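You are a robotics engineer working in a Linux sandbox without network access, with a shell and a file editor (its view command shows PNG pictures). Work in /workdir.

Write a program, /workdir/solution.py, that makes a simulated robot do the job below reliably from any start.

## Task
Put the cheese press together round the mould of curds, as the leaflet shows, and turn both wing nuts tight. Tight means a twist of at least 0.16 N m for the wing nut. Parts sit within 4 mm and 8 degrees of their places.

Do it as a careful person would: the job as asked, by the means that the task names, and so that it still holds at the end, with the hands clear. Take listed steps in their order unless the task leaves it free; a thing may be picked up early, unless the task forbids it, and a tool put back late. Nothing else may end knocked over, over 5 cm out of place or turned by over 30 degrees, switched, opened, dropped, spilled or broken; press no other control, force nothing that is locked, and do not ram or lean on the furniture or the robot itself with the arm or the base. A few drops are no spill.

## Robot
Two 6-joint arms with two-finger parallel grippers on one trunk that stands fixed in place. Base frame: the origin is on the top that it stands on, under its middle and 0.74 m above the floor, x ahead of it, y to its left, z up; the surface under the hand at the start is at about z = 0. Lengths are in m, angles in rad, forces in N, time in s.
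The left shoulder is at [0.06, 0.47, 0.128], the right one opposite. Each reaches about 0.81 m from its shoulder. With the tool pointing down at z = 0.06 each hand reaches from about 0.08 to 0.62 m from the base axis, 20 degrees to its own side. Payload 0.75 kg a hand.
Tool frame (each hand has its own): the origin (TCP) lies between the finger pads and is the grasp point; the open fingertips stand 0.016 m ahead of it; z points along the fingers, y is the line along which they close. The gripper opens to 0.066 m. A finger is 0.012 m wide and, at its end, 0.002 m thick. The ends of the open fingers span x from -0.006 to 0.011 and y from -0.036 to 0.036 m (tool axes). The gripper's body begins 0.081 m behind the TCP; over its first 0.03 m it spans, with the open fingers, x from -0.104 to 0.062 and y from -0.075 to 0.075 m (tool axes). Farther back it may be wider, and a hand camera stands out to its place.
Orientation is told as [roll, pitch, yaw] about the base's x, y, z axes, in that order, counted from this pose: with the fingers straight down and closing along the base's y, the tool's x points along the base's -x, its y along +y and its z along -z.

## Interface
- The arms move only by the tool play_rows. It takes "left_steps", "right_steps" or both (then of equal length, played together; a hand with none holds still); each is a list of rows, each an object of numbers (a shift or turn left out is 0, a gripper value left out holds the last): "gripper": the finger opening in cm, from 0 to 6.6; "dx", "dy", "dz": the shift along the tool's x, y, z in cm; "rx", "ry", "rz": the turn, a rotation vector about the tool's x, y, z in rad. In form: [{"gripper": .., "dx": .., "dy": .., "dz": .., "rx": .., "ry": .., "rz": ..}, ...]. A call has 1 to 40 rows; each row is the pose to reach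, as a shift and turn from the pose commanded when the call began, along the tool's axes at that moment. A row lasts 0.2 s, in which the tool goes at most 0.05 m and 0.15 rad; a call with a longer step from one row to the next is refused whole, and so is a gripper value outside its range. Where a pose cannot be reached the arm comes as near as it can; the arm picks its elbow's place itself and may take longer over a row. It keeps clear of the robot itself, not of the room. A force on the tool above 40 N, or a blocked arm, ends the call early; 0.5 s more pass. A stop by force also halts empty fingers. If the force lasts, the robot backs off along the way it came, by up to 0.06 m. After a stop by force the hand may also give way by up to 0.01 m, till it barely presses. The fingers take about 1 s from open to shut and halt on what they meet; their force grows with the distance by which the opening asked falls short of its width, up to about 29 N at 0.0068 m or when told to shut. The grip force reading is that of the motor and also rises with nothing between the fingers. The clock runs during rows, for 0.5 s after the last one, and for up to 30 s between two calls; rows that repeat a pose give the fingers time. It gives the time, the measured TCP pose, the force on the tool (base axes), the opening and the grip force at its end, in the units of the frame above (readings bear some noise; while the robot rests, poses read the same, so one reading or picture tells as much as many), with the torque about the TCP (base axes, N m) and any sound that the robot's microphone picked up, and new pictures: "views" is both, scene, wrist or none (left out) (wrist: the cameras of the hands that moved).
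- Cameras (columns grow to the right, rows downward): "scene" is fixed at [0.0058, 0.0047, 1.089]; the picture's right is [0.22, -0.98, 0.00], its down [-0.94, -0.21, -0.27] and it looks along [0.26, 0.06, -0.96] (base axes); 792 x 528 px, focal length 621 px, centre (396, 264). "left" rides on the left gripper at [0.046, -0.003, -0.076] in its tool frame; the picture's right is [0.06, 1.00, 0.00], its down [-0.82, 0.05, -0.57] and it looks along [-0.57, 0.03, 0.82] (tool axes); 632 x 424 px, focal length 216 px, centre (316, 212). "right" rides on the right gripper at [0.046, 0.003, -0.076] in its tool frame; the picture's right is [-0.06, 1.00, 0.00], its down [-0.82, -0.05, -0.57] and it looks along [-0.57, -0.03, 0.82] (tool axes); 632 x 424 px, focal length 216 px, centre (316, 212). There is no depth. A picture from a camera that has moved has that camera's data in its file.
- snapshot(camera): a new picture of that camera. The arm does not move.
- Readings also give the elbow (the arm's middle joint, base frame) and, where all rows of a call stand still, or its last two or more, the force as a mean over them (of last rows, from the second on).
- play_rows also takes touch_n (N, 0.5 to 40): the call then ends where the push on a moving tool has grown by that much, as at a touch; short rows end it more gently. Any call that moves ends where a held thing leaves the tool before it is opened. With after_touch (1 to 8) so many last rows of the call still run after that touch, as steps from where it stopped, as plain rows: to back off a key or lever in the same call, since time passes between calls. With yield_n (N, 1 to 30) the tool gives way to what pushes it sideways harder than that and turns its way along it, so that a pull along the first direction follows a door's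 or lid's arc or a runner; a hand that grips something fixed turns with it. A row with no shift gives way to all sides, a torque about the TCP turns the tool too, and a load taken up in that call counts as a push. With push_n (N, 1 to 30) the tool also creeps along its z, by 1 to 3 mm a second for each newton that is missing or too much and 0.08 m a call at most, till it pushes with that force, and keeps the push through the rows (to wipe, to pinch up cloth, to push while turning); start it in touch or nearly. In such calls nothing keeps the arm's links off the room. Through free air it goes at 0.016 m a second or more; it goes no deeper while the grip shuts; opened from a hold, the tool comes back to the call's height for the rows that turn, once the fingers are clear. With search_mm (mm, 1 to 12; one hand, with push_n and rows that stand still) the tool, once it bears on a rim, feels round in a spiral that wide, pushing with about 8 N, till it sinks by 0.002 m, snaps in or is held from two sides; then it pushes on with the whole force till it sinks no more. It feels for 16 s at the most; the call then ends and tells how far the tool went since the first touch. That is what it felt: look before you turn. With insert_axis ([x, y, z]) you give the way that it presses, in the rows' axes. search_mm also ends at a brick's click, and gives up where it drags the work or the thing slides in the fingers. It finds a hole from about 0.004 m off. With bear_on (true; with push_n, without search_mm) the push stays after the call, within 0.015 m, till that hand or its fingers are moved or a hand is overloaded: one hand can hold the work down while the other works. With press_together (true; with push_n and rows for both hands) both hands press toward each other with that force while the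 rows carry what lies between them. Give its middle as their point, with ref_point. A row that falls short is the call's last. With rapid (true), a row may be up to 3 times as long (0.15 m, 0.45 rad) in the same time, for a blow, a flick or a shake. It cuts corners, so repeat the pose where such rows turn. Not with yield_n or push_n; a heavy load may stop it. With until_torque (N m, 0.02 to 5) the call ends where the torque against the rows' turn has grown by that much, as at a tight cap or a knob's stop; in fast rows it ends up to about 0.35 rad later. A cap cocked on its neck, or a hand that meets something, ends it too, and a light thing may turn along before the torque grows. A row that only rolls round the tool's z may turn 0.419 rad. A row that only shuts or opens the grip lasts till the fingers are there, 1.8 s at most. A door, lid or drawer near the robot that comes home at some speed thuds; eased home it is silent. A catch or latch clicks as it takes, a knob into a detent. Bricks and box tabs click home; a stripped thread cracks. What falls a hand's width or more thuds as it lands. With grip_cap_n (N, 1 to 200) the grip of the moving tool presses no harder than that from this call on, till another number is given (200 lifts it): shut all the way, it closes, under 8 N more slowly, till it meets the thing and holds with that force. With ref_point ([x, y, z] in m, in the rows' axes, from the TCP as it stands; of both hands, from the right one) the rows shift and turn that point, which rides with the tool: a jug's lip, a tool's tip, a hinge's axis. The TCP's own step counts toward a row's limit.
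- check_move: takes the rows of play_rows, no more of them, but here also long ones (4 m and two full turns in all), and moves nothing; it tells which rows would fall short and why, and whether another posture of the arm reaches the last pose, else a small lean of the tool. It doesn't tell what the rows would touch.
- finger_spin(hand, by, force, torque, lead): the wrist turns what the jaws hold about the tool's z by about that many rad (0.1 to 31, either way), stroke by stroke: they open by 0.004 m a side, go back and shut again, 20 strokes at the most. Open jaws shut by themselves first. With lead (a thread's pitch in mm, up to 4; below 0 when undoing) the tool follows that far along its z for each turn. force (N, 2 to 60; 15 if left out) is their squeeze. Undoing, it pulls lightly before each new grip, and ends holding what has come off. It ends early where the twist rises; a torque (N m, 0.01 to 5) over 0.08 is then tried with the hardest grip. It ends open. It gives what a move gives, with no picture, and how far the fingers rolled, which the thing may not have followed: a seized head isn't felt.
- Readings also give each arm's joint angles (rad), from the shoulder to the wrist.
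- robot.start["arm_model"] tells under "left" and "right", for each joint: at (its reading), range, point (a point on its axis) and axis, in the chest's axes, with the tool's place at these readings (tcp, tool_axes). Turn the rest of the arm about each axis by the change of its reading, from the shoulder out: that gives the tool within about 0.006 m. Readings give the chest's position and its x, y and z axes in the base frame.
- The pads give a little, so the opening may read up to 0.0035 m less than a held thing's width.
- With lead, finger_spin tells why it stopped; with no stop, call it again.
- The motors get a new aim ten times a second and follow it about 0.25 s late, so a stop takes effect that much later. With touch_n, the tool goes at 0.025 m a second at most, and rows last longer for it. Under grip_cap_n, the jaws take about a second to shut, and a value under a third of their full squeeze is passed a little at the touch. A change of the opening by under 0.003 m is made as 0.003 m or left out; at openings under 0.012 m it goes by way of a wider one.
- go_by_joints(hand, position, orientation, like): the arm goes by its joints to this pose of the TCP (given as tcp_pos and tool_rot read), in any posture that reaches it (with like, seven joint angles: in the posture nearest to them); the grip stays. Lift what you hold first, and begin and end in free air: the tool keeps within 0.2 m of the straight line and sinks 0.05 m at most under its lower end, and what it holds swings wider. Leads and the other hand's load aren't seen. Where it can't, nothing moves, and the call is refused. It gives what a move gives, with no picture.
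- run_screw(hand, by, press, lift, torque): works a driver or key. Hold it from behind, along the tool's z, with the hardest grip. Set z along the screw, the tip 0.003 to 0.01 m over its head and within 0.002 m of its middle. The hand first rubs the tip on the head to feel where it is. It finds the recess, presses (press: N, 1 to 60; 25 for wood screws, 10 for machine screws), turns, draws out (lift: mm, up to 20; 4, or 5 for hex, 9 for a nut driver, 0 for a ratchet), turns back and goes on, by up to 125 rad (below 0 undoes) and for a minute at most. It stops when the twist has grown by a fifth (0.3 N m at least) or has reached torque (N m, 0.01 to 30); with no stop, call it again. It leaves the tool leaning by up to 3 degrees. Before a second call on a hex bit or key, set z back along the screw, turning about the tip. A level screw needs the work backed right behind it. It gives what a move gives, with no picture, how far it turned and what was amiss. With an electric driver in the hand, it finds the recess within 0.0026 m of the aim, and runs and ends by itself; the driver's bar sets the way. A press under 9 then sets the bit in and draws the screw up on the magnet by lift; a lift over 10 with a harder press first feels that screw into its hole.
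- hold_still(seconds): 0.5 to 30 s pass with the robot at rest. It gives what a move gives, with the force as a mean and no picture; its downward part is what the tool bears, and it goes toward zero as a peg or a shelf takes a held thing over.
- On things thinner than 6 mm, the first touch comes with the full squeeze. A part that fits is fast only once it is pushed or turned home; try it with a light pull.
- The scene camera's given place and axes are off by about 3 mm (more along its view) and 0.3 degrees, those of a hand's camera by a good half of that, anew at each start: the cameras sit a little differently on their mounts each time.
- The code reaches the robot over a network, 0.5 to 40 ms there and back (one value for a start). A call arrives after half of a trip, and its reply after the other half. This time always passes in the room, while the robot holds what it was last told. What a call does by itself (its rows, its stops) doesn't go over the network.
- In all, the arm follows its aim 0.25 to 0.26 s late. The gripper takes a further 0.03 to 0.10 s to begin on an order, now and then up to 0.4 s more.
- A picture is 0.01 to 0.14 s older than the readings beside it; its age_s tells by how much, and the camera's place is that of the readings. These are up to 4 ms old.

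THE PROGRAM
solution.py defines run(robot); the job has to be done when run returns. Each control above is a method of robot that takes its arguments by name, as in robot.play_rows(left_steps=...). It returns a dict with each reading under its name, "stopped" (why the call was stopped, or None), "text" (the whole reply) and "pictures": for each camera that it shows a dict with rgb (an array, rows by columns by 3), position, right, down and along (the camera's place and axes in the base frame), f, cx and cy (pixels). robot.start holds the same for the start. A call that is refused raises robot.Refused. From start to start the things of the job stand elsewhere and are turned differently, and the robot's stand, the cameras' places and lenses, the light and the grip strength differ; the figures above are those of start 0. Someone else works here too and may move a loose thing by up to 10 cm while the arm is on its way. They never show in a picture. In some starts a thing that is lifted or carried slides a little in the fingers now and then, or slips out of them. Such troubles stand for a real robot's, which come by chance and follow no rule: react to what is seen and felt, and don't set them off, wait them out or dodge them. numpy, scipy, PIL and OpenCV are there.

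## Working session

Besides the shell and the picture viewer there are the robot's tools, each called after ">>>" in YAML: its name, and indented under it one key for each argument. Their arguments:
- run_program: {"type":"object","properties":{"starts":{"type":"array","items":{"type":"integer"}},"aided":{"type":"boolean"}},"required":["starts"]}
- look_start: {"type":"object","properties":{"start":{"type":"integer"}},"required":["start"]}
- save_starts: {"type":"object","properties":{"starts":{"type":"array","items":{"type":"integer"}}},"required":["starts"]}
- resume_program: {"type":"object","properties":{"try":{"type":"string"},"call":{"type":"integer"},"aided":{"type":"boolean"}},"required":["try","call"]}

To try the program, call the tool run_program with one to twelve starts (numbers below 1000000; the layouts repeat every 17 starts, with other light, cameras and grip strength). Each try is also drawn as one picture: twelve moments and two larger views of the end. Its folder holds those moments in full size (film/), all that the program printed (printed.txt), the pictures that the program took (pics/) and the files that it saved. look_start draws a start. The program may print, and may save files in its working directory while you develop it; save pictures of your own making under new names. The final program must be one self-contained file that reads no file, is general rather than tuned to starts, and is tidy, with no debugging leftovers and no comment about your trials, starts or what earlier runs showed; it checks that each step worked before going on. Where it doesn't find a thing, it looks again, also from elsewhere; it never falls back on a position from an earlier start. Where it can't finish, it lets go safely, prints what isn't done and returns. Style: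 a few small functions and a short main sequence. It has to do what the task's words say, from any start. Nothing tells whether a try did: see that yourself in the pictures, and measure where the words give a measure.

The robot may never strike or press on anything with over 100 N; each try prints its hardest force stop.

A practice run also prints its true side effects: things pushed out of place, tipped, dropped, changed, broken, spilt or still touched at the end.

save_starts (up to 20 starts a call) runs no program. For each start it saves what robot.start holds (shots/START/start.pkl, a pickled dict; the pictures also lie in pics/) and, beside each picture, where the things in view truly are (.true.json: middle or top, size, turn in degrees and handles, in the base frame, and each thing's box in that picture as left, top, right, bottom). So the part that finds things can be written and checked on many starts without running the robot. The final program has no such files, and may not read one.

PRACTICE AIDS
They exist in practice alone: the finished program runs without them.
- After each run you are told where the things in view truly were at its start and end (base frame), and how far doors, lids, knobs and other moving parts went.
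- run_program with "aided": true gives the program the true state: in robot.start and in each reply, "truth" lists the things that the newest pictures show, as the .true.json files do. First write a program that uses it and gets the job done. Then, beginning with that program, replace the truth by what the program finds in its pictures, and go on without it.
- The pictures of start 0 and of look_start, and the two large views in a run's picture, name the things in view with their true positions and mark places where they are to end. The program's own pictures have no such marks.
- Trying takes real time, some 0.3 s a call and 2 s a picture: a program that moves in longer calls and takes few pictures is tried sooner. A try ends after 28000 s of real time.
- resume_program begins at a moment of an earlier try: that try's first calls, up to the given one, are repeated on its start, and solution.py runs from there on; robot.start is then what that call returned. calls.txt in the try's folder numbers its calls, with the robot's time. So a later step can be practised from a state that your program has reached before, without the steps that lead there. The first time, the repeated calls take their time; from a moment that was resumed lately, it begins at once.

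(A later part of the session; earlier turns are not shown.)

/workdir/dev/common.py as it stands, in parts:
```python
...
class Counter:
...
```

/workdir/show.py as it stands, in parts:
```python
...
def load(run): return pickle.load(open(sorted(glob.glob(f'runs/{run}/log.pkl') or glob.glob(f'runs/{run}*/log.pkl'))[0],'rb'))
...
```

```bash
cd /workdir && cat src/j_drag.py src/k_main.py; cat dev/common.py dev/e12.py dev/e16.py; cat t2.py t31.py
```

```text
# ---------------------------------------------------------------- sliding the press

RODS = np.array([[ROD_X, 0, 0], [-ROD_X, 0, 0]])
EASY_REACH, TRAIL_LENGTH = 0.475, 0.225
BACK = pose([0, 0, -0.035])
RIM_GRIPS = tilted(*((0, 0, side * 50.2, 62.5, 7.5, 3, 18) for side in (1, -1)))


def out_of_reach(room, T):
    """By how much, with the base at pose T, a rod is too far away for a hand to stand upright over it."""
    return max(min(norm((rod - arm.shoulder)[:2]) for arm in room.arms) for rod in apply(T, RODS)) - EASY_REACH


def out_of_place(room, T):
    """How far, with the base at pose T, a rod is from where it stood at first."""
    return norm(apply(T, RODS) - apply(room.home, RODS), axis=1).max()


def dragged(T, rod, shift):
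    """The base's pose once one of its rods has been moved by a small shift."""
    out = unit(T[:3, :3] @ rod)
    spun = moved(T, spin=np.cross(out, shift) / TRAIL_LENGTH)
    return moved(spun, apply(T, rod) + shift - apply(spun, rod))


def drags(room, excess):
    """Straight moves of a rod that lessen an excess and touch nothing: cost, rod, the base's poses; the best first."""
    press = room.fitted()
    obstacles = Obstacles(room.fixed + room.things(*press), table=False)
    points = np.vstack([apply(part.seat, part.skin[::2]) for part in press])
    needed, found = min(0.015, obstacles.distance(apply(room.base.T, points)) - 2 * MM), []
    for rod, angle in itertools.product(RODS, np.arange(0, 360, 8) * DEG):
        poses, best = [room.base.T], excess(room, room.base.T) - 0.006
        while len(poses) < 22 and best > 0:
            poses = poses + [dragged(poses[-1], rod, 0.01 * turn(Z * angle)[:, 0])]
            clearance, left = obstacles.distance(apply(poses[-1], points)), excess(room, poses[-1])
            if clearance < needed:
                break
            if left < best:
                best = left
                found.append((max(left, 0) + 0.001 * len(poses) - 0.5 * clearance, rod, poses))
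    return sorted(found, key=lambda drag: drag[0])


def rod_hold(room, rod, poses):
    """The arm and the hand pose that best hold a rod low down all along a drag; None if there is none."""
    press, options = room.fitted(), []
    start = apply(poses[0], rod) + 0.05 * Z
    around = Obstacles(room.fixed + room.things(*press))
    own = Obstacles([(part.shape, part.seat) for part in press])
    for arm, heading, tilt in itertools.product(room.arms, np.arange(-120, 121, 15) * DEG, np.array([52, 60, 70]) * DEG):
        hand = arm.posed([*arm.stance(pose(start))[:3], heading, 0, tilt]) @ pose([-PAD_X * MM, 0, -0.007])
        stages = [(moved(hand, apply(T, rod) - apply(poses[0], rod)), T) for T in poses[::4] + poses[-1:]]
        stages += [(H @ BACK, T) for H, T in (stages[0], stages[-1])]
        strain = max(arm.strain(H) for H, _ in stages)
        if strain < np.inf:
            bodies = [(arm.body(H, 0.03), T) for H, T in stages]
            clearance = min(min(around.distance(body), own.distance(apply(inv(T), body))) for body, T in bodies)
            if clearance > 0.006:
                options.append((strain + 0.02 / clearance, arm, hand))
    return min(options, key=lambda option: option[0])[1:] if options else None


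def plan_drag(room, excess):
    """The best drag for which an arm can hold the rod: arm, hand pose, rod, the base's poses."""
    for _, rod, poses in drags(room, excess)[:150]:
        if hold := rod_hold(room, rod, poses):
            return *hold, rod, poses
    raise Setback("there is no room to slide the press")


def haul(arm, T):
    """Takes the hand to pose T against a load; the soft arm has to aim beyond it."""
    onward = unit(arm.miss(T) * [1, 1, 0])
    arm.go(T, 0.005)
    for _ in range(3):
        say("   hauled", arm.miss(T) * 1e3, arm.force)
        if arm.miss(T) @ onward > 0.014:
            arm.nudge(0.012 * onward)
    arm.relax()


def slide_press(room, excess, allowed):
    """Slides the press by one of its rods till an excess, out_of_reach or out_of_place, is less than allowed."""
    for _ in range(5):
        look_round(room)
        if excess(room, room.base.T) < allowed:
            return
        arm, hand, rod, poses = plan_drag(room, excess)
        say("## drag", arm.side, "%.3f > %.3f" % (excess(room, poses[0]), excess(room, poses[-1])), len(poses), np.degrees(arm.stance(hand)[3:]))
        room.travel(arm, hand @ BACK, 0.03)
        arm.go(hand, 0.01)
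        arm.settle(hand, 1.5 * MM)
        arm.set_gap(0.0)
        check_grip(arm, 7.5 * MM, "rod")
        haul(arm, moved(hand, apply(poses[-1], rod) - apply(poses[0], rod)))
        room.move_base(poses[min(round(norm((arm.hand - hand)[:2, 3]) / 0.01), len(poses) - 1)])
        arm.set_gap(0.03)
        arm.go(arm.hand @ BACK, 0.01)
    raise Setback("the press does not slide as it should")


def shift_mould(room, mould):
    """Takes the fitted mould by its rim, if a hand gets there, and slides it to the middle of the base."""
    found = holds(room, mould, mould.T, among=itertools.product(room.arms, RIM_GRIPS))
    for arm, grip in sorted(found, key=lambda key: found[key][0]):
        on_mould = inv(mould.T) @ found[arm, grip][1]
        room.park(arm.other)
        if room.travel_to_any(arm, [moved(mould.T @ on_mould, Z * HOVER)], grip.opening) and press_view(room, arm, mould, 0):
            say("## rim", arm.side, np.degrees(arm.stance(arm.hand)[3:]))
            reach_round(arm, mould, mould.T @ on_mould, grip)
            arm.set_gap(0.0)
            check_grip(arm, grip.width, "mould")
            arm.settle(moved(mould.T @ on_mould, (room.base.T - mould.T)[:3, 3] * [1, 1, 0]), 0.5 * MM)
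            return let_go(arm)


def centre_mould(room):
    """Sees to it that the mould still stands in the middle, which sliding the press may have changed."""
    mould = next(part for part in room.fitted() if part.kind == "mould")
    look_round(room)
    for within in (2 * MM, 2.4 * MM, 3 * MM, 3.5 * MM):
        if not measure(room, mould, 0.5):
            raise Setback("the mould does not show where it was put")
        report(room, None, mould)
        say("   stack", true_stack(room))
        count_as_fitted(room, mould, levelled(inv(room.base.T) @ mould.T, mould.seat[2, 3]))
        if norm(mould.seat[:2, 3]) < within:
            return
        shift_mould(room, mould)
    raise Setback("the mould does not stay in the middle")

# ---------------------------------------------------------------- the job

Step = namedtuple("Step", "kind guide seat entry")
# The leaflet's order: each part, what guides it, where it sits on the base (x, z) and the height from which it is guided (mm).
STEPS = [[Step(kind, guide, pose([x * MM, 0, z * MM]), entry * MM) for x in xs] for kind, guide, xs, z, entry in (
    ("tray", "base", [0], 30, 38), ("dish", "base", [0], 33, 43), ("mould", "dish", [0], 38, 55),
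    ("follower", "mould", [0], 86, 108), ("block", "follower", [0], 98, 116), ("bar", "base", [0], 132, 199.2),
    ("gauge", "bar", [0], 132, 152), ("spring", "base", [88, -88], 152, 199.2),
    ("collar", "base", [88, -88], 182, 199.2), ("nut", "base", [88, -88], 198, 199.2))]


def is_done(room, step):
    return any(part.kind == step.kind and norm(part.seat[:2, 3] - step.seat[:2, 3]) < 0.03 for part in room.fitted())


def choose(room, parts, steps):
    """Pairs the loose parts with the open steps; returns the easiest pair and the part's holds at both places."""
    seats = [room.base.T @ step.seat for step in steps]
    starts = {part: pick_holds(room, part, part.T) for part in parts}
    ends = [holds(room, parts[0], seat, rise_at(step), True) for seat, step in zip(seats, steps)]

    def cost(pair):
        part, n = pair
        return min([carry.cost for carry in carries(starts[part], ends[n])] + [30 + norm((part.T - seats[n])[:2, 3])])

    pairings = [list(zip(parts, order)) for order in itertools.permutations(range(len(steps)), len(parts))]
    part, n = min(min(pairings, key=lambda pairs: sum(map(cost, pairs))), key=cost)
    return part, steps[n], starts[part], ends[n]


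def fetch(room, parts, steps):
    """Carries one of the parts to its seat; one that no grip takes all the way is put down elsewhere first."""
    for arm in room.arms:
        room.park(arm)
    part, step, starts, ends = choose(room, parts, steps)
    carry, all_the_way = plan_carry(room, part, starts, ends, rise_at(step))
    note_plan(part, carry, all_the_way)
    rest = carry.end @ inv(carry.start) @ part.T
    room.begun = None
    room.failed.append((carry.arm, carry.grip))
    pick(room, part, carry)
    if not all_the_way:
        set_down(room, carry.arm, rest)
    else:
        put_in(room, carry, step)
        if part.kind == "nut":
            count_as_fitted(room, part, on_seat(room, part, step))
        else:
            check_seat(room, part, step)
    room.failed.pop()


def fit_parts(room, steps):
    """Fits the parts of one kind.  One that was lost on its way and is not on the table may be on its seat."""
    kind = steps[0].kind
    for _ in range(4 * len(steps)):
        if not (steps := [step for step in steps if not is_done(room, step)]):
            return
        look_round(room)
        parts = find(room, kind)
        if room.begun and missing(room, kind):
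            check_seat(room, *room.begun)
        elif parts:
            fetch(room, parts, steps)
        else:
            raise Setback("no %s can be found" % kind)
        checkpoint(room, kind)
    raise Setback("the %s does not get to its place" % kind)


def get_ready(room):
    """Lifts both hands out of the way and finds where their cameras sit."""
    for arm in room.arms:
        arm.nudge(Z * 0.05)
        arm.reset(arm.posed(PARKED))
        arm.find_mount([arm.lens, arm.picture()])


def make_safe(room):
    """Draws the hands back from whatever they were doing, and puts down a part that is still held."""
    readings = room.robot.hold_still(seconds=1)
    for arm in sorted(room.arms, key=lambda arm: arm.held is not None):
        part = arm.held
        arm.take(readings)
        if part and arm.gap > SHUT:
            over_press = norm((part.T - room.base.T)[:2, 3]) < 0.11
            arm.nudge(Z * max(ROD_TOP + 0.03 - part.T[2, 3] if over_press else 0, 0.02))
            arm.reset(arm.hand)
            put_aside(room, arm)
            room.begun = None
        elif norm(arm.hand[:3, 3] - arm.posed(PARKED)[:3, 3]) > 0.03:
            room.parts, arm.held = [p for p in room.parts if p is not part], None
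            arm.set_gap(min(OPEN, arm.gap + 0.014))
            arm.nudge(Z * 0.015 - 0.03 * arm.hand[:3, 2])
            arm.reset(arm.hand)


def clear_off(room):
    make_safe(room)
    for arm in room.arms:
        room.park(arm)


def persist(room, action, *arguments):
    """Tries an action till it works, eight times at most; tells whether it did."""
    for attempt in range(8):
        try:
            if attempt:
                make_safe(room)
            action(room, *arguments)
            checkpoint(room, action.__name__)
            return True
        except (Setback, room.robot.Refused, ValueError) as setback:
            print("Setback:", setback)
            note_setback(room)
    return False


JOBS = [("clear the view", get_ready), ("find the base", survey), ("find the parts", take_stock),
        *(("fit the %s%s" % (steps[0].kind, "s" * (len(steps) - 1)), fit_parts, steps) for steps in STEPS[:-1]),
        ("bring the rods within reach", slide_press, out_of_reach, 0.028), ("start the wing nuts", fit_parts, STEPS[-1]),
        ("centre the mould", centre_mould), ("tighten the wing nuts", tighten),
        ("leave the press where it stood", slide_press, out_of_place, 0.037)]


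def run(robot):
    room = Room(robot)
    left = list(itertools.dropwhile(lambda job: persist(room, *job[1:]), JOBS))
    if not persist(room, clear_off):
        left.append(("take the hands clear", clear_off))
    print("Not done: " + ", ".join(job[0] for job in left) if left else "The press is put together and both wing nuts are tight.")
import pickle, time
np.set_printoptions(precision=2,suppress=True,linewidth=200)
NAMES={'cheese press base':'base','drip tray':'tray','draining dish':'dish','curd mould':'mould','wooden follower':'follower','pusher block':'block','pressure bar':'bar','pressure gauge':'gauge','press spring':'spring','brass collar':'collar','wing nut':'nut'}
def truths(r): return [(NAMES[t['name']],t) for t in r.get('truth',[]) if t['name'] in NAMES]
def truth_pose(t): return upright([*t['centre'][:2],t['foot_top_z'][0]],t['yaw']*DEG)
def mm(d): return np.r_[d[:3]*1e3,d[3:]/DEG]
LOG=[]; VERB=0; LAST={"limit":5}
def say(*a,level=1):
    if level<=VERB: print(*a)
    LAST.setdefault('all',[]).append('.'*int(level>1)+' '.join(map(str,a)))
def keep(view): return dict(image=cv2.imencode('.jpg',view.image.astype(np.uint8),[cv2.IMWRITE_JPEG_QUALITY,95,cv2.IMWRITE_JPEG_SAMPLING_FACTOR,cv2.IMWRITE_JPEG_SAMPLING_FACTOR_444])[1],camera=view.T,f=view.f,centre=view.centre,table=view.table,front=[([(q.corners,q.colour,q.flat) for q in sh],T) for sh,T in view.front])
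def note(tag,arm,view,part,fit,level=2):
    say('[%d] %s %s: moved'%(len(LOG),tag,part.kind),mm(change(part.T,fit.T)),'sup %.2f/%.2f n %d'%(fit.support,fit.weakest,fit.count),level=level if fit.weakest>.5 else 1)
    LOG.append(dict(tag=tag,views=[keep(view)],fits=[(part.kind,part.T.copy(),fit.T)],others=[(p.kind,p.T.copy()) for p in LAST['room'].parts if p is not part]))
def note_all(room,views,parts,fits):
    say('[%d] %d views'%(len(LOG),len(views)),' '.join('%s %.2f/%.2f/%d'%(p.kind[:3],f.support,f.weakest,f.count) for p,f in zip(parts,fits)),'moved',mm(change(parts[-1].T,fits[-1].T)),level=2 if fits[-1].weakest>.5 else 1)
    LOG.append(dict(tag='measure',truth=sum((truths(r) for r in room.robot.shots[::-1][:2]),[]),views=[keep(v) for v in views],fits=[(p.kind,p.T.copy(),f.T) for p,f in zip(parts,fits)],others=[(p.kind,p.T.copy()) for p in room.parts if p not in parts]))
def dump():
    pickle.dump(LOG,open('log.pkl','wb')); open('all.txt','w').write('\n'.join(LAST.get('all',[])))
class Counter:
    def __init__(s,robot): s.r=robot; s.n=0; s.start=robot.start; s.Refused=robot.Refused; s.last=None; s.shots=[]
    def __getattr__(s,k):
        if k.startswith('__'): raise AttributeError(k)
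        f=getattr(s.r,k)
        def call(**kw):
            s.n+=1; s.last=f(**kw)
            if k=='snapshot': s.shots=s.shots[-1:]+[s.last]
            return s.last
        return call
def checkpoint(room,tag):
    rb=room.robot; room.robot=None
    for a in room.arms: a.robot=None
    pickle.dump(dict(lens={a.side:dict(a.lens,rgb=np.zeros((424,632,1),np.uint8)) for a in room.arms},arms=[{k:v for k,v in vars(a).items() if k not in('held','other','lens')} for a in room.arms],scene_error=room.scene_error,home=room.home,held=[room.parts.index(a.held) if a.held else None for a in room.arms],parts=[(p.kind,p.T,p.seat) for p in room.parts],fixed=[([k for k in('CAMERA_POST','ARM_FOOT','HOLDER','LEAFLET') if globals()[k] is sh][0],T) for sh,T in room.fixed]),open('state_%d.pkl'%rb.n,'wb'))
    room.robot=rb
    for a in room.arms: a.robot=rb
    say('== %s call %d cpu %.0f'%(tag,rb.n,time.process_time()))
def restore(robot,data):
    LENS=data.get('lens') or {k:dict(f=216.,cx=316,cy=212,rgb=np.zeros((424,632,1),np.uint8)) for k in('left','right')}
    room=Room.__new__(Room); room.robot=robot; room.random=np.random.default_rng(0)
    room.parts=[Part(k,T) for k,T,s in data['parts']]
    for p,(k,T,s) in zip(room.parts,data['parts']): p.seat=s
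    room.base=room.parts[0]; room.fixed=[(globals()[sh],T) for sh,T in data['fixed']]; room.failed=[]; room.begun=None; room.scene=None; room.home=data.get('home',room.base.T); room.scene_error=data['scene_error']; room.arms=[]
    for d,h in zip(data['arms'],data['held']):
        a=Arm.__new__(Arm); a.edges=np.zeros((2,6)); a.twists=[]; vars(a).update(d); a.robot=robot; a.held=None if h is None else room.parts[h]; room.arms.append(a); a.lens=LENS[a.side]
    room.arms[1].other,room.arms[0].other=room.arms
    LAST['room']=room; return room
def aided_room(robot):
    room=LAST['room']=Room(robot)
    for a in room.arms:
        a.reset(a.posed(PARKED)); a.find_mount([robot.start['pictures'][a.side],a.picture()])
    sc=robot.snapshot(camera='scene')
    for n,t in truths(sc):
        T=truth_pose(t)
        if n=='nut': T=T@pose([0,0,.008],turn(X*np.pi/2))@pose([0,0,-.011])
        room.parts.append(Part(n,T))
        if n=='gauge': room.fixed.append((HOLDER,T))
    room.base=room.parts[0]; room.base.seat=np.eye(4); add_leaflet(room,sc)
    return room
def true_rel(room,part):
    tr=sum((truths(r) for r in room.robot.shots[::-1][:2]),[])
    B=[t for n,t in tr if n=='base']; C=[t for n,t in tr if n==part.kind]
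    if not B or not C: return None
    t=min(C,key=lambda t:norm(np.array(t['centre'])-part.T[:3,3])); B=truth_pose(B[0]); B[2,3]=0
    if abs(wrap(bearing(B[:,0])-bearing(room.base.T[:,0])))>1.5: B=B@upright([0,0,0],np.pi)
    return np.r_[apply(inv(B),t['centre'])[:2]*1e3,np.array(t['foot_top_z'])*1e3,wrap(t['yaw']*DEG-bearing(B[:,0]),np.pi)/DEG]
def report(room,arm,part=None,fresh=False):
    part=part or arm.held; room.things()
    if fresh: arm.other.picture()
    if not room.robot.shots or 'truth' not in room.robot.shots[-1]: return
    R=inv(room.base.T)@part.T; say('   believed',np.r_[R[:3,3]*1e3,R[:2,2]/DEG,wrap(bearing(R[:,0]),np.pi)/DEG].round(1),'true',np.round(true_rel(room,part),1) if true_rel(room,part) is not None else None)
def add_leaflet(room,r):
    for t in r['truth']:
        if t['name']=='leaflet': room.fixed.append((LEAFLET,upright([*t['centre'][:2],0],t['yaw']*DEG+np.pi/2)@pose([-.096,0,0])))
def truth_near(room,kind,T):
    C=[t for r in room.robot.shots[::-1][:1] for n,t in truths(r) if n==kind]
    if not C: return 'unseen'
    c=apply(T,[0,0,.011*(kind=='nut')]); t=min(C,key=lambda t:norm(np.array(t['centre'][:2])-c[:2])); return '%.0f'%(norm(np.array(t['centre'][:2])-c[:2])*1e3)
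def note_seen(room,view,part,score):
    near=view.f<400; d=truth_near(room,part.kind,part.T)
    say('[%d] %s %s'%(len(LOG),'near' if near else 'scene',part.kind),(part.T[:2,3]*1e3).round(),'lean %.0f score %.2f off %s'%(lean(part.T)/DEG,score,d),level=1 if score<.4+.1*near or d=='unseen' or int(d)>15 else 2)
    if near: LOG.append(dict(tag='seen',views=[keep(view)],fits=[(part.kind,part.T.copy(),part.T.copy())],others=[(p.kind,p.T.copy()) for p in room.parts if p is not part]))
def note_plan(part,c,direct):
    say('##',part.kind,c.arm.side,'cost %.1f'%c.cost,'pick',np.degrees(c.arm.stance(c.start)[3:]).round(),'put',np.degrees(c.arm.stance(c.end)[3:]).round(),'' if direct else 'RELAY')
def note_setback(room):
    import sys; LAST.setdefault('all',[]).append('SETBACK call %d log %d: %s'%(room.robot.n,len(LOG),sys.exc_info()[1]))
    checkpoint(room,'setback'); LAST['setbacks']=LAST.get('setbacks',0)+1
    if LAST['setbacks']>LAST.get('limit',3): raise SystemError('too many setbacks')
def true_stack(room):
    tr=dict(sum((truths(r) for r in room.robot.shots[-1:]),[]))
    return ' '.join('%s(%.0f,%.0f)'%(k[0],*(np.array(tr[k]['centre'])-tr['base']['centre'])[:2]*1e3) for k in STACK+('bar',) if k in tr and 'base' in tr)
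def run(robot):
    robot=Counter(robot); LAST['limit']=9
    try:
        if 'STATE' in globals():
            robot.n=CALL0; room=restore(robot,STATE); jobs=JOBS[3:]
            if any(p.kind=='nut' for p in room.fitted()): jobs=JOBS[-4:]
        else: room=LAST['room']=Room(robot); jobs=JOBS
        left=list(itertools.dropwhile(lambda job: persist(room,*job[1:]),jobs)); persist(room,clear_off)
        print('NOT DONE' if left else 'done',*[j[0] for j in left[:1]])
    except SystemError as e: print('GAVE UP',e)
    finally: dump()
import re
def check(arm,poses):
    back,rows,last=inv(arm.forward(arm.aim)),[],np.zeros(3)
    for T in poses:
        step=back@T; r=turn_vector(step[:3,:3]); r=min((r,r-2*np.pi*r/max(norm(r),1e-9)),key=lambda v:norm(v-last)); last=r
        rows.append(dict(zip(("dx","dy","dz","rx","ry","rz"),np.r_[step[:3,3]*100,r].tolist())))
    return arm.robot.check_move(**{arm.side+'_steps':rows})
def run(robot):
    robot=Counter(robot); room=LAST['room']=Room(robot); get_ready(room)
    arm=room.arms[1]; arm.reset(arm.posed([0,.3,.15,0,0,0])); arm.set_gap(.026); out=[]; rnd=np.random.default_rng(1)
    while len(out)<700:
        b,z,h,bank,tilt=rnd.uniform([-.9,.01,-2.6,-.3,-1],[1.6,.13,2.6,.3,1])
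        far=arm.posed([b,.27,z,h,bank,tilt])
        if not arm.reaches(far) or not arm.reaches(arm.posed([b,.2,z,h,bank,tilt])): continue
        way=arm.sweep(arm.hand,far)[2::3]+[far]; n=len(way); ds=np.arange(.25,.06,-.02)
        r=check(arm,way+[arm.posed([b,d,z,h,bank,tilt]) for d in ds])
        out.append(((b,z,h,bank,tilt),n,r['text']))
        if len(out)<4: print(n,list(r),r['text'][:500])
    pickle.dump(out,open('limit.pkl','wb'))
from solution import *
import solution
from lay import things
import sys
from multiprocessing import Pool
class Fake:
    def __init__(s,start): s.start=start
def room_of(s):
    room=Room(Fake(pickle.load(open(f'shots/{s}/start.pkl','rb')))); tr=things(s)+things(s+17)
    for t in tr:
        if t['name'] in NAMES and not any(p.kind==NAMES[t['name']] and norm(p.T[:2,3]-t['centre'][:2])<.03 for p in room.parts):
            T=truth_pose(t); n=NAMES[t['name']]
            if n=='nut': T=T@RESTS['nut'][0]
            room.parts.append(Part(n,T))
            if n=='gauge': room.fixed.append((HOLDER,T))
    add_leaflet(room,dict(truth=[t for t in tr if t['name']=='leaflet'][:1]))
    room.base=[p for p in room.parts if p.kind=='base'][0]; room.base.seat=np.eye(4); room.home=room.base.T
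    for a in room.arms: a.q=a.solve(a.posed(PARKED))
    return room
class Bare:
    def likeness(s,c): return np.ones((10,10),np.float32)
    def project(s,p): return np.zeros((len(p),2)),0
def job(s):
    room=room_of(s); out=[]; t0=time.time(); room.scene=Bare()
    solution.find=lambda room,kind: room.loose(kind); solution.look_round=lambda r:0; solution.checkpoint=lambda *a:0
    solution.note_plan=lambda part,c,d: out.append('%s:%s%.0f>%.0f/%.0f%s'%(part.kind[:3],c.arm.side[0],c.arm.stance(c.start)[5]/DEG,c.arm.stance(c.end)[5]/DEG,c.cost,'' if d else 'RELAY'))
    def pick(room,part,c): c.arm.h=part
    def insert(room,c,step): c.arm.h.seat=step.seat; room.move_base(room.base.T)
    def set_down(room,arm,T): arm.h.T=T
    solution.pick,solution.put_in,solution.set_down,solution.check_seat=pick,insert,set_down,lambda *a:0
    def slide(ex,NEAR_ENOUGH):
      for _ in range(5):
        if ex(room,room.base.T)<NEAR_ENOUGH: return
        arm,hand,rod,poses=plan_drag(room,ex)
        r=room.route(arm,arm.posed(PARKED),hand@BACK,.03); room.move_base(poses[-1]); r2=room.route(arm,moved(hand,apply(poses[-1],rod)-apply(poses[0],rod))@BACK,arm.posed(PARKED),OPEN)
        out.append('DRAG %s %.3f>%.3f %dcm%s'%(arm.side[0],ex(room,poses[0]),ex(room,poses[-1]),len(poses)-1,'' if r and r2 else ' NOROUTE'))
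    try:
        for steps in STEPS[:-1]:
            if ALL: fit_parts(room,steps)
            else:
                for st,p in zip(steps,room.loose(steps[0].kind)): p.seat=st.seat
                room.move_base(room.base.T)
        slide(out_of_reach,.028); fit_parts(room,STEPS[-1]); slide(out_of_place,.037)
    except Setback as e: out.append('FAIL %r'%e)
    return '%d %s | %.0fs'%(s,' '.join(out),time.time()-t0)
ALL='all' in sys.argv
if __name__=='__main__':
    for r in Pool(2).imap(job,[int(a) for a in sys.argv[1:] if a!='all'] or range(17)): print(r,flush=True)
from t2 import *
def state(run,call):
    room=restore(None,pickle.load(open(f'runs/{run}/state_{call}.pkl','rb'))); room.scene=Bare(); return room
if __name__=='__main__':
  for half in(35,25):
    CAMERA_POST[1]=box(None,(-150,half),(-half,half),(0,900))
    room=state('043_start49',979); p,=room.loose('nut'); print(p.T[:3,3],lean(p.T)/DEG)
    H=pick_holds(room,p,p.T)
    for (a,g),(c,h) in sorted(H.items(),key=lambda x:x[1][0]): print('  ',a.side,'%.1f'%c,np.degrees(a.stance(h)[3:]).round(),bool(room.route(a,a.hand,moved(h,Z*HOVER),g.opening)))
```

```bash
cd /workdir && ls runs | tail -22; f=$(ls runs/*/limit.pkl | tail -1); python - $f <<'P'
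import pickle,sys,collections,re
o=pickle.load(open(sys.argv[1],'rb'))
c=collections.Counter(re.sub(r'[-\d.]+','#',t)[:400] for _,_,t in o)
for k,v in c.most_common(12): print(v,k,'\n')
P
cat src/g_survey.py
```

```text
038_start22
038_start23
038_start3
038_start7
038_start8
039_start10
040_start10
041_start10
042_start1
043_start35
043_start36
043_start38
043_start42
043_start43
043_start44
043_start45
043_start46
043_start47
043_start48
043_start49
043_start50
044_start42
267 right hand would fall short: row #, #, #, # (row #: the arm would meet the robot's body; short by # m and # rad; no clear posture reaches the last pose from here) 

140 right hand would fall short: row #, #, # (row #: the arm would meet the robot's body; short by # m and # rad; no clear posture reaches the last pose from here) 

86 right hand would fall short: row # (row #: the arm would meet the robot's body; short by # m and # rad; no clear posture reaches the last pose from here) 

85 right hand would fall short: row #, #, #, #, # (row #: the arm would meet the robot's body; short by # m and # rad; no clear posture reaches the last pose from here) 

43 right hand would fall short: row #, # (row #: the arm would meet the robot's body; short by # m and # rad; no clear posture reaches the last pose from here) 

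35 right hand would fall short: row #, #, #, #, #, # (row #: the arm would meet the robot's body; short by # m and # rad; no clear posture reaches the last pose from here) 

16 right hand would fall short: row #, #, #, #, #, #, # (row #: the arm would meet the robot's body; short by # m and # rad; no clear posture reaches the last pose from here) 

15 right hand would fall short: row # (row #: the arm would meet the robot's body; short by # m and # rad; no clear posture reaches the last pose from here; it does with the tool turned by [#, #, #] rad about the base axes) 

6 every row is in reach 

3 right hand would fall short: row #, #, #, #, #, #, #, # (row #: the arm would meet the robot's body; short by # m and # rad; no clear posture reaches the last pose from here) 

1 right hand would fall short: row # (row #: joint # at its end (# is at the shoulder); short by # m and # rad; no clear posture reaches the last pose from here) 

1 right hand would fall short: row #, # (row #: joint # at its end (# is at the shoulder); short by # m and # rad; no clear posture reaches the last pose from here) 

# ---------------------------------------------------------------- finding the parts

# Each part's main colour and the height at which it shows (mm); the gauge is known by its holder.
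LOOKS = {
    "base": ("wood", 30), "bar": ("wood", 20), "mould": ("white", 60), "dish": ("blue", 15),
    "tray": ("tin", 5), "follower": ("wood", 12), "gauge": ("dark wood", 12), "block": ("dark wood", 30),
    "spring": ("red", 22), "collar": ("brass", 8), "nut": ("steel", 10),
}
CELL = 0.003
TABLE = np.moveaxis(np.mgrid[-0.12:0.66:CELL, -0.6:0.6:CELL, 0:1][..., 0], 0, -1)
ON_TABLE = np.array([5 * MM, 5 * MM, 1 * MM, 0.25 * DEG, 0.25 * DEG, 7 * DEG])
# The ways in which a part may rest on the table, if not just upright.
LYING = pose([0, 0.011, 0.0078], turn(X * np.pi / 2))
TIPPED = pose(R=turn(X * 29 * DEG)) @ LYING
RESTS = {
    "gauge": [pose([0, 0.026, 0.002])],
    "spring": [np.eye(4), pose([0, 0.015, 0.0095], turn(X * np.pi / 2))],
    "nut": [LYING, np.eye(4)],
}
PAIRS = ("spring", "collar", "nut")


def from_above(view, colour, height):
    """How well each spot of a grid over the table, at that height, matches a colour."""
    pixels, depth = view.project(TABLE + height * Z)
    return sample(view.likeness(colour), pixels) * view.shows(pixels) * (depth > 0.05) * (depth < 0.0025 * view.f)


def guesses(view, kind, shape, count=8):
    """For the spots where a part's plan stands out most from the table, its poses there, the best first."""
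    colour, height = LOOKS[kind]
    like, table = (from_above(view, name, height * MM).astype(np.float32) for name in (colour, "table"))
    poses, scores = [], []
    for rest in RESTS.get(kind, [np.eye(4)]):
        for yaw in range(0, 1 if kind in ROUND and lean(rest) == 0 else 360, 12):
            poses.append(upright([0, 0, 0], yaw * DEG) @ rest)
            plan = np.zeros((101, 101), np.float32)
            for solid in shape:
                if solid.colour == colour:
                    cv2.fillConvexPoly(plan, cv2.convexHull(np.int32(apply(poses[-1], solid.corners)[:, 1::-1] / CELL + 50.5)), 1)
            rim = cv2.dilate(plan, np.ones((11, 11))) - cv2.dilate(plan, np.ones((3, 3)))
            contrast = cv2.filter2D(like, -1, plan / plan.sum() - rim / rim.sum())
            scores.append(contrast * (0.1 + cv2.filter2D(table, -1, rim / rim.sum())))
    scores = np.dstack(scores)
    best = scores.max(2)
    peaks = np.argwhere((best == cv2.dilate(best, np.ones((13, 13)))) & (best > 0.03))
    return [[moved(poses[n], TABLE[i, j]) for n in np.argsort(-scores[i, j])]
            for i, j in sorted(peaks, key=lambda ij: -best[tuple(ij)])[:count]]


def silhouette(view, shape, T):
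    """A mask of the pixels that a shape covers, leaving out what stands high on it."""
    mask = np.zeros(view.size[::-1], np.uint8)
    for solid in shape:
        pixels, depth = view.project(apply(T, solid.corners))
        if depth.min() > 0.02 and solid.corners[:, 2].min() < 0.03:
            cv2.fillConvexPoly(mask, cv2.convexHull(np.rint(pixels * 8).astype(np.int32)), 1, shift=3)
    return mask


def standing_out(view, shape, T, colour, others=()):
    """From 0 to 1, how well a shape shows in its colours, or else that one, unhidden and with table round it."""
    mask, depth = silhouette(view, shape, T), view.project(T[:3, 3])[1]
    width = int(np.clip(0.006 * view.f / depth, 2, 12))
    near, far = (cv2.dilate(mask, cv2.getStructuringElement(cv2.MORPH_ELLIPSE, (k * width + 1,) * 2)) for k in (2, 4))
    inside, around = (np.argwhere(area)[::1 + area.sum() // 700] for area in (mask > 0, far > near))
    if min(len(inside), len(around)) < 12:
        return 0.0
    shown = (view.cast(inside[:, ::-1], view.hiders(others))[0] > depth - 0.02).mean()
    free = np.isinf(view.cast(around[:, ::-1], others)[0]) * (1 - view.likeness("black")[tuple(around.T)])
    table = (view.likeness("table")[tuple(around.T)] * free).sum() / max(free.sum(), 0.6 * len(around))
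    own = view.cast(inside[:, ::-1], [(shape, T)])[1]
    like = [view.likeness(colour if name in (None, "table") else name)[row, column] for name, (row, column) in zip(own, inside)]
    return shown * (np.mean(like) * table) ** 0.5


def is_gone(view, part):
    """Whether a view shows mostly bare table where a part was, and right beside that."""
    masks = [silhouette(view, part.shape, moved(part.T, shift)) > 0 for shift in [0 * Z, *ring(6, 0)[::4] * MM]]
    return all(mask.any() and view.likeness("table")[mask].mean() > 0.55 for mask in masks)


def slid(T, seen):
    """Pose T slid and turned on the table to where it was seen."""
    step = change(T, seen)
    return moved(T, step[:3] * [1, 1, 0], Z * step[5])


def sightings(room, view, kind):
    """Where a view shows a part of this kind on a free spot of the table, as (score, pose), the best first."""
    shape, colour, found = SHAPES[kind] + HOLDER * (kind == "gauge"), LOOKS[kind][0], []
    others = room.things() + [(CAMERA_POST[:1], np.eye(4))]
    taken = Obstacles([thing for thing in room.fixed + others if (thing[0], kind) != (HOLDER, "gauge")], table=False)
    for poses in guesses(view, kind, shape):
        if kind == "nut":
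            poses.sort(key=lambda T: -standing_out(view, shape, T, colour))
        for T in poses[:10 if kind == "nut" else 3] if taken.distance(poses[0][None, :3, 3]) > 0 else []:
            reach = 0.012 * view.f / view.project(T[:3, 3])[1]
            fit = locate(view, shape, T, ON_TABLE, reach, others, slide=True)
            found.append((fit.support * fit.weakest * standing_out(view, shape, fit.T, colour, others), slid(T, fit.T)))
    return sorted(found, key=lambda sighting: -sighting[0])


def missing(room, kind):
    return 1 + (kind in PAIRS) - sum(part.kind == kind for part in room.parts)


def notice(room, view, kind, least=0.1, ruled_out=()):
    """Adds the missing parts of a kind that a view shows, and returns them."""
    new = []
    for score, T in sightings(room, view, kind) if missing(room, kind) else []:
        apart = all(norm(T[:2, 3] - P[:2, 3]) > 0.035 for P in [*ruled_out, *(part.T for part in room.loose(kind))])
        if score > least and apart and missing(room, kind):
            new.append(Part(kind, T))
            room.parts.append(new[-1])
            note_seen(room, view, new[-1], score)
            if kind == "gauge":
                room.fixed = [thing for thing in room.fixed if thing[0] is not HOLDER] + [(HOLDER, T)]
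    return new


def find_leaflet(view):
    """The middle of the leaflet's foot: where a leaning sheet fits best that is white inside and not round about."""
    def whiteness(points):
        pixels = view.project(places[:, None] + np.array(points) * MM)[0]
        return (sample(view.likeness("white"), pixels) * view.shows(pixels)).mean(1)

    places, across = TABLE[::2, ::2].reshape(-1, 3), range(-200, 201, 20)
    inside = whiteness([(z / 2, y, z) for z in (8, 20, 60, 120) for y in across])
    outside = whiteness([(-10, y, 0) for y in across] + [(z / 2, y, z) for z in range(10, 130, 12) for y in (-225, 225)])
    return upright(places[(inside - outside).argmax()])


def overview(room):
    """The scene camera's view with both arms out of the way."""
    for arm in room.arms:
        room.park(arm)
    picture = room.robot.snapshot(camera="scene")["pictures"]["scene"]
    hands = [thing for arm in room.arms for thing in arm.shapes()]
    room.scene = View(picture, room.scene_error @ camera_pose(picture), hands)
    return room.scene


def viewpoints(room, arm, point, rises, distances):
    """Clear hand poses from which the camera shows a point, from within these elevations and distances."""
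    obstacles = room.obstacles(arm)
    for _ in range(4000):
        side, dip, roll, rise, distance = room.random.uniform(*np.c_[[-np.pi, np.pi], [0.2, 0.62], [-0.4, 0.4], rises, distances])
        R = turn(Z * side) @ turn(Y * (np.pi / 2 + rise)) @ turn(Z * (roll - np.pi / 2))
        T = pose(point - distance * R[:, 2], R @ turn(-X * dip)) @ inv(arm.mount)
        if arm.strain(T) < 2.2 and obstacles.distance(arm.body(T, OPEN)) >= 0.03:
            yield T


def close_looks(room, point, distance):
    """Views of a point on the table, as far as an arm gets there: one from steeply above, then one at a slant."""
    for rises in (1.15, 1.55), (0.7, 1.05):
        for arm in sorted(room.arms, key=lambda arm: norm(arm.shoulder - point)):
            room.park(arm.other)
            poses = itertools.islice(viewpoints(room, arm, point, rises, (distance, distance + 0.06)), 8)
            if room.travel_to_any(arm, sorted(poses, key=arm.strain)):
                yield arm.look()
                break


def near_poses(part):
    """The poses that are easily taken for a loose part's, each with a roll about its axis.

    A lying nut may have tipped onto both of its wings, or rolled onto one.
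    """
    poses = [(part.T, 0)]
    if part.kind == "nut" and lean(part.T) > 45 * DEG:
        spot = part.T @ inv(LYING if lean(part.T) < 105 * DEG else TIPPED)
        poses = [(spot @ LYING, roll * DEG) for roll in (0, -15, 15)] + [(spot @ TIPPED, 0)]
    yaws = (0, -15, 15, -30, 30) if part.kind == "nut" else (0,)
    return [(moved(T, spin=Z * yaw * DEG), roll) for T, roll in poses for yaw in yaws]


def pin_down(room, view, part):
    """Corrects the place of a part on the table by a near view; tells whether it showed well.

    From low down, a nut shows only that it is there, not just how it lies.
    """
    others = room.things(part) + [thing for thing in room.fixed if thing[0] is HOLDER]
    fits = [(locate(view, part.shape, T @ upright(0, roll), ON_TABLE, 20, others), T, roll) for T, roll in near_poses(part)]
    fit, T, roll = max(fits, key=lambda found: found[0].support - 0.24 * abs(lean(found[1]) - lean(part.T)))
    note("pick", None, view, part, fit)
    shows = fit.support > 0.52 and (fit.weakest > 0.3 or part.kind == "gauge")
    if shows and (part.kind != "nut" or unit((view.T - part.T)[:3, 3])[2] > 0.55):
        part.T = slid(T, part.adopted(fit.T @ upright(0, -roll)))
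    return shows


def inspect(room, part):
    """Finds a loose part anew from near by; returns what is found of its kind there."""
    others = [other for other in room.parts if other is not part]
    for view in close_looks(room, part.T[:3, 3], 0.15 + 0.5 * part.size):
        room.parts = others.copy()
        seen = notice(room, view, part.kind, 0.3 if part.kind in PAIRS else 0.2)
        found = [new for new in seen if pin_down(room, view, new)]
        room.parts = others + (found or [part])
        if found:
            return found
    room.parts = others
    return []


def find(room, kind):
    """The loose parts of a kind, each checked from near by; while one is missing, the whole table is searched."""
    ruled_out, places = [], list(itertools.product((0.02, 0.22, 0.42), (-0.4, -0.14, 0.14, 0.4)))
    for place in [None, None, *places, None]:
        for _ in range(3):
            for part in [part for part in room.loose(kind) if not part.checked]:
                found = inspect(room, part)
                ruled_out += [] if found else [part.T]
                for new in found:
                    new.checked = norm(new.T[:3, 3] - part.T[:3, 3]) < 0.04
        if not missing(room, kind):
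            break
        if place is None:
            notice(room, overview(room), kind, 0.05, ruled_out)
        elif view := next(close_looks(room, np.array([*place, 0]), 0.27), None):
            notice(room, view, kind, 0.2)
    return room.loose(kind)


def find_press(room, view, T):
    """The pose of the base, with all that is fitted on it, in a view; it may have been moved from pose T."""
    press = joined(room.fitted(), np.eye(4))
    for reach, yaws in ((0, [0]), (90, range(-84, 91, 12))):
        fits = [locate(view, press, moved(T, spin=Z * yaw * DEG), ON_TABLE, reach, slide=True) for yaw in yaws]
        best = max(fits, key=lambda fit: fit.support * fit.weakest)
        say("   press in scene", mm(change(T, best.T)), "%.2f/%.2f" % (best.support, best.weakest), level=2)
        if best.weakest > 0.4:
            return levelled(best.T, 0)
    raise Setback("the base cannot be found")


def has_moved(A, B, slack=1):
    return norm(change(A, B)[[0, 1, 5]] / [4 * MM, 4 * MM, 2 * DEG]) > slack


def look_round(room):
    """Checks from above that all things are where they were, and finds those that are not."""
    view = overview(room)
    if room.base and has_moved(room.base.T, T := find_press(room, view, room.base.T)):
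        room.move_base(T)
    for kind in LOOKS:
        for part in room.loose(kind):
            part.checked = False
            if is_gone(view, part):
                room.parts.remove(part)
        notice(room, view, kind)


def survey(room):
    """Finds the leaflet and the base, and calibrates the arms and the scene camera on the base."""
    room.parts, room.base = [], None
    room.fixed = [thing for thing in room.fixed if thing[0] is not LEAFLET] + [(LEAFLET, find_leaflet(overview(room)))]
    look_round(room)
    if not (room.loose("base") or find(room, "base")):
        raise Setback("the base cannot be found")
    room.base, = room.loose("base")
    room.base.seat = np.eye(4)
    room.base.T = before = find_press(room, overview(room), room.base.T)
    calibrate(room)
    if has_moved(before, find_press(room, overview(room), before)):
        raise Setback("the base was moved while the arms were being calibrated")
    room.scene_error = room.base.T @ inv(before) @ room.scene_error
    room.parts, room.home = [room.base], room.base.T


def take_stock(room):
    """Finds all loose parts, so that none of them is run into."""
    look_round(room)
    for kind in LOOKS:
        find(room, kind)
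```

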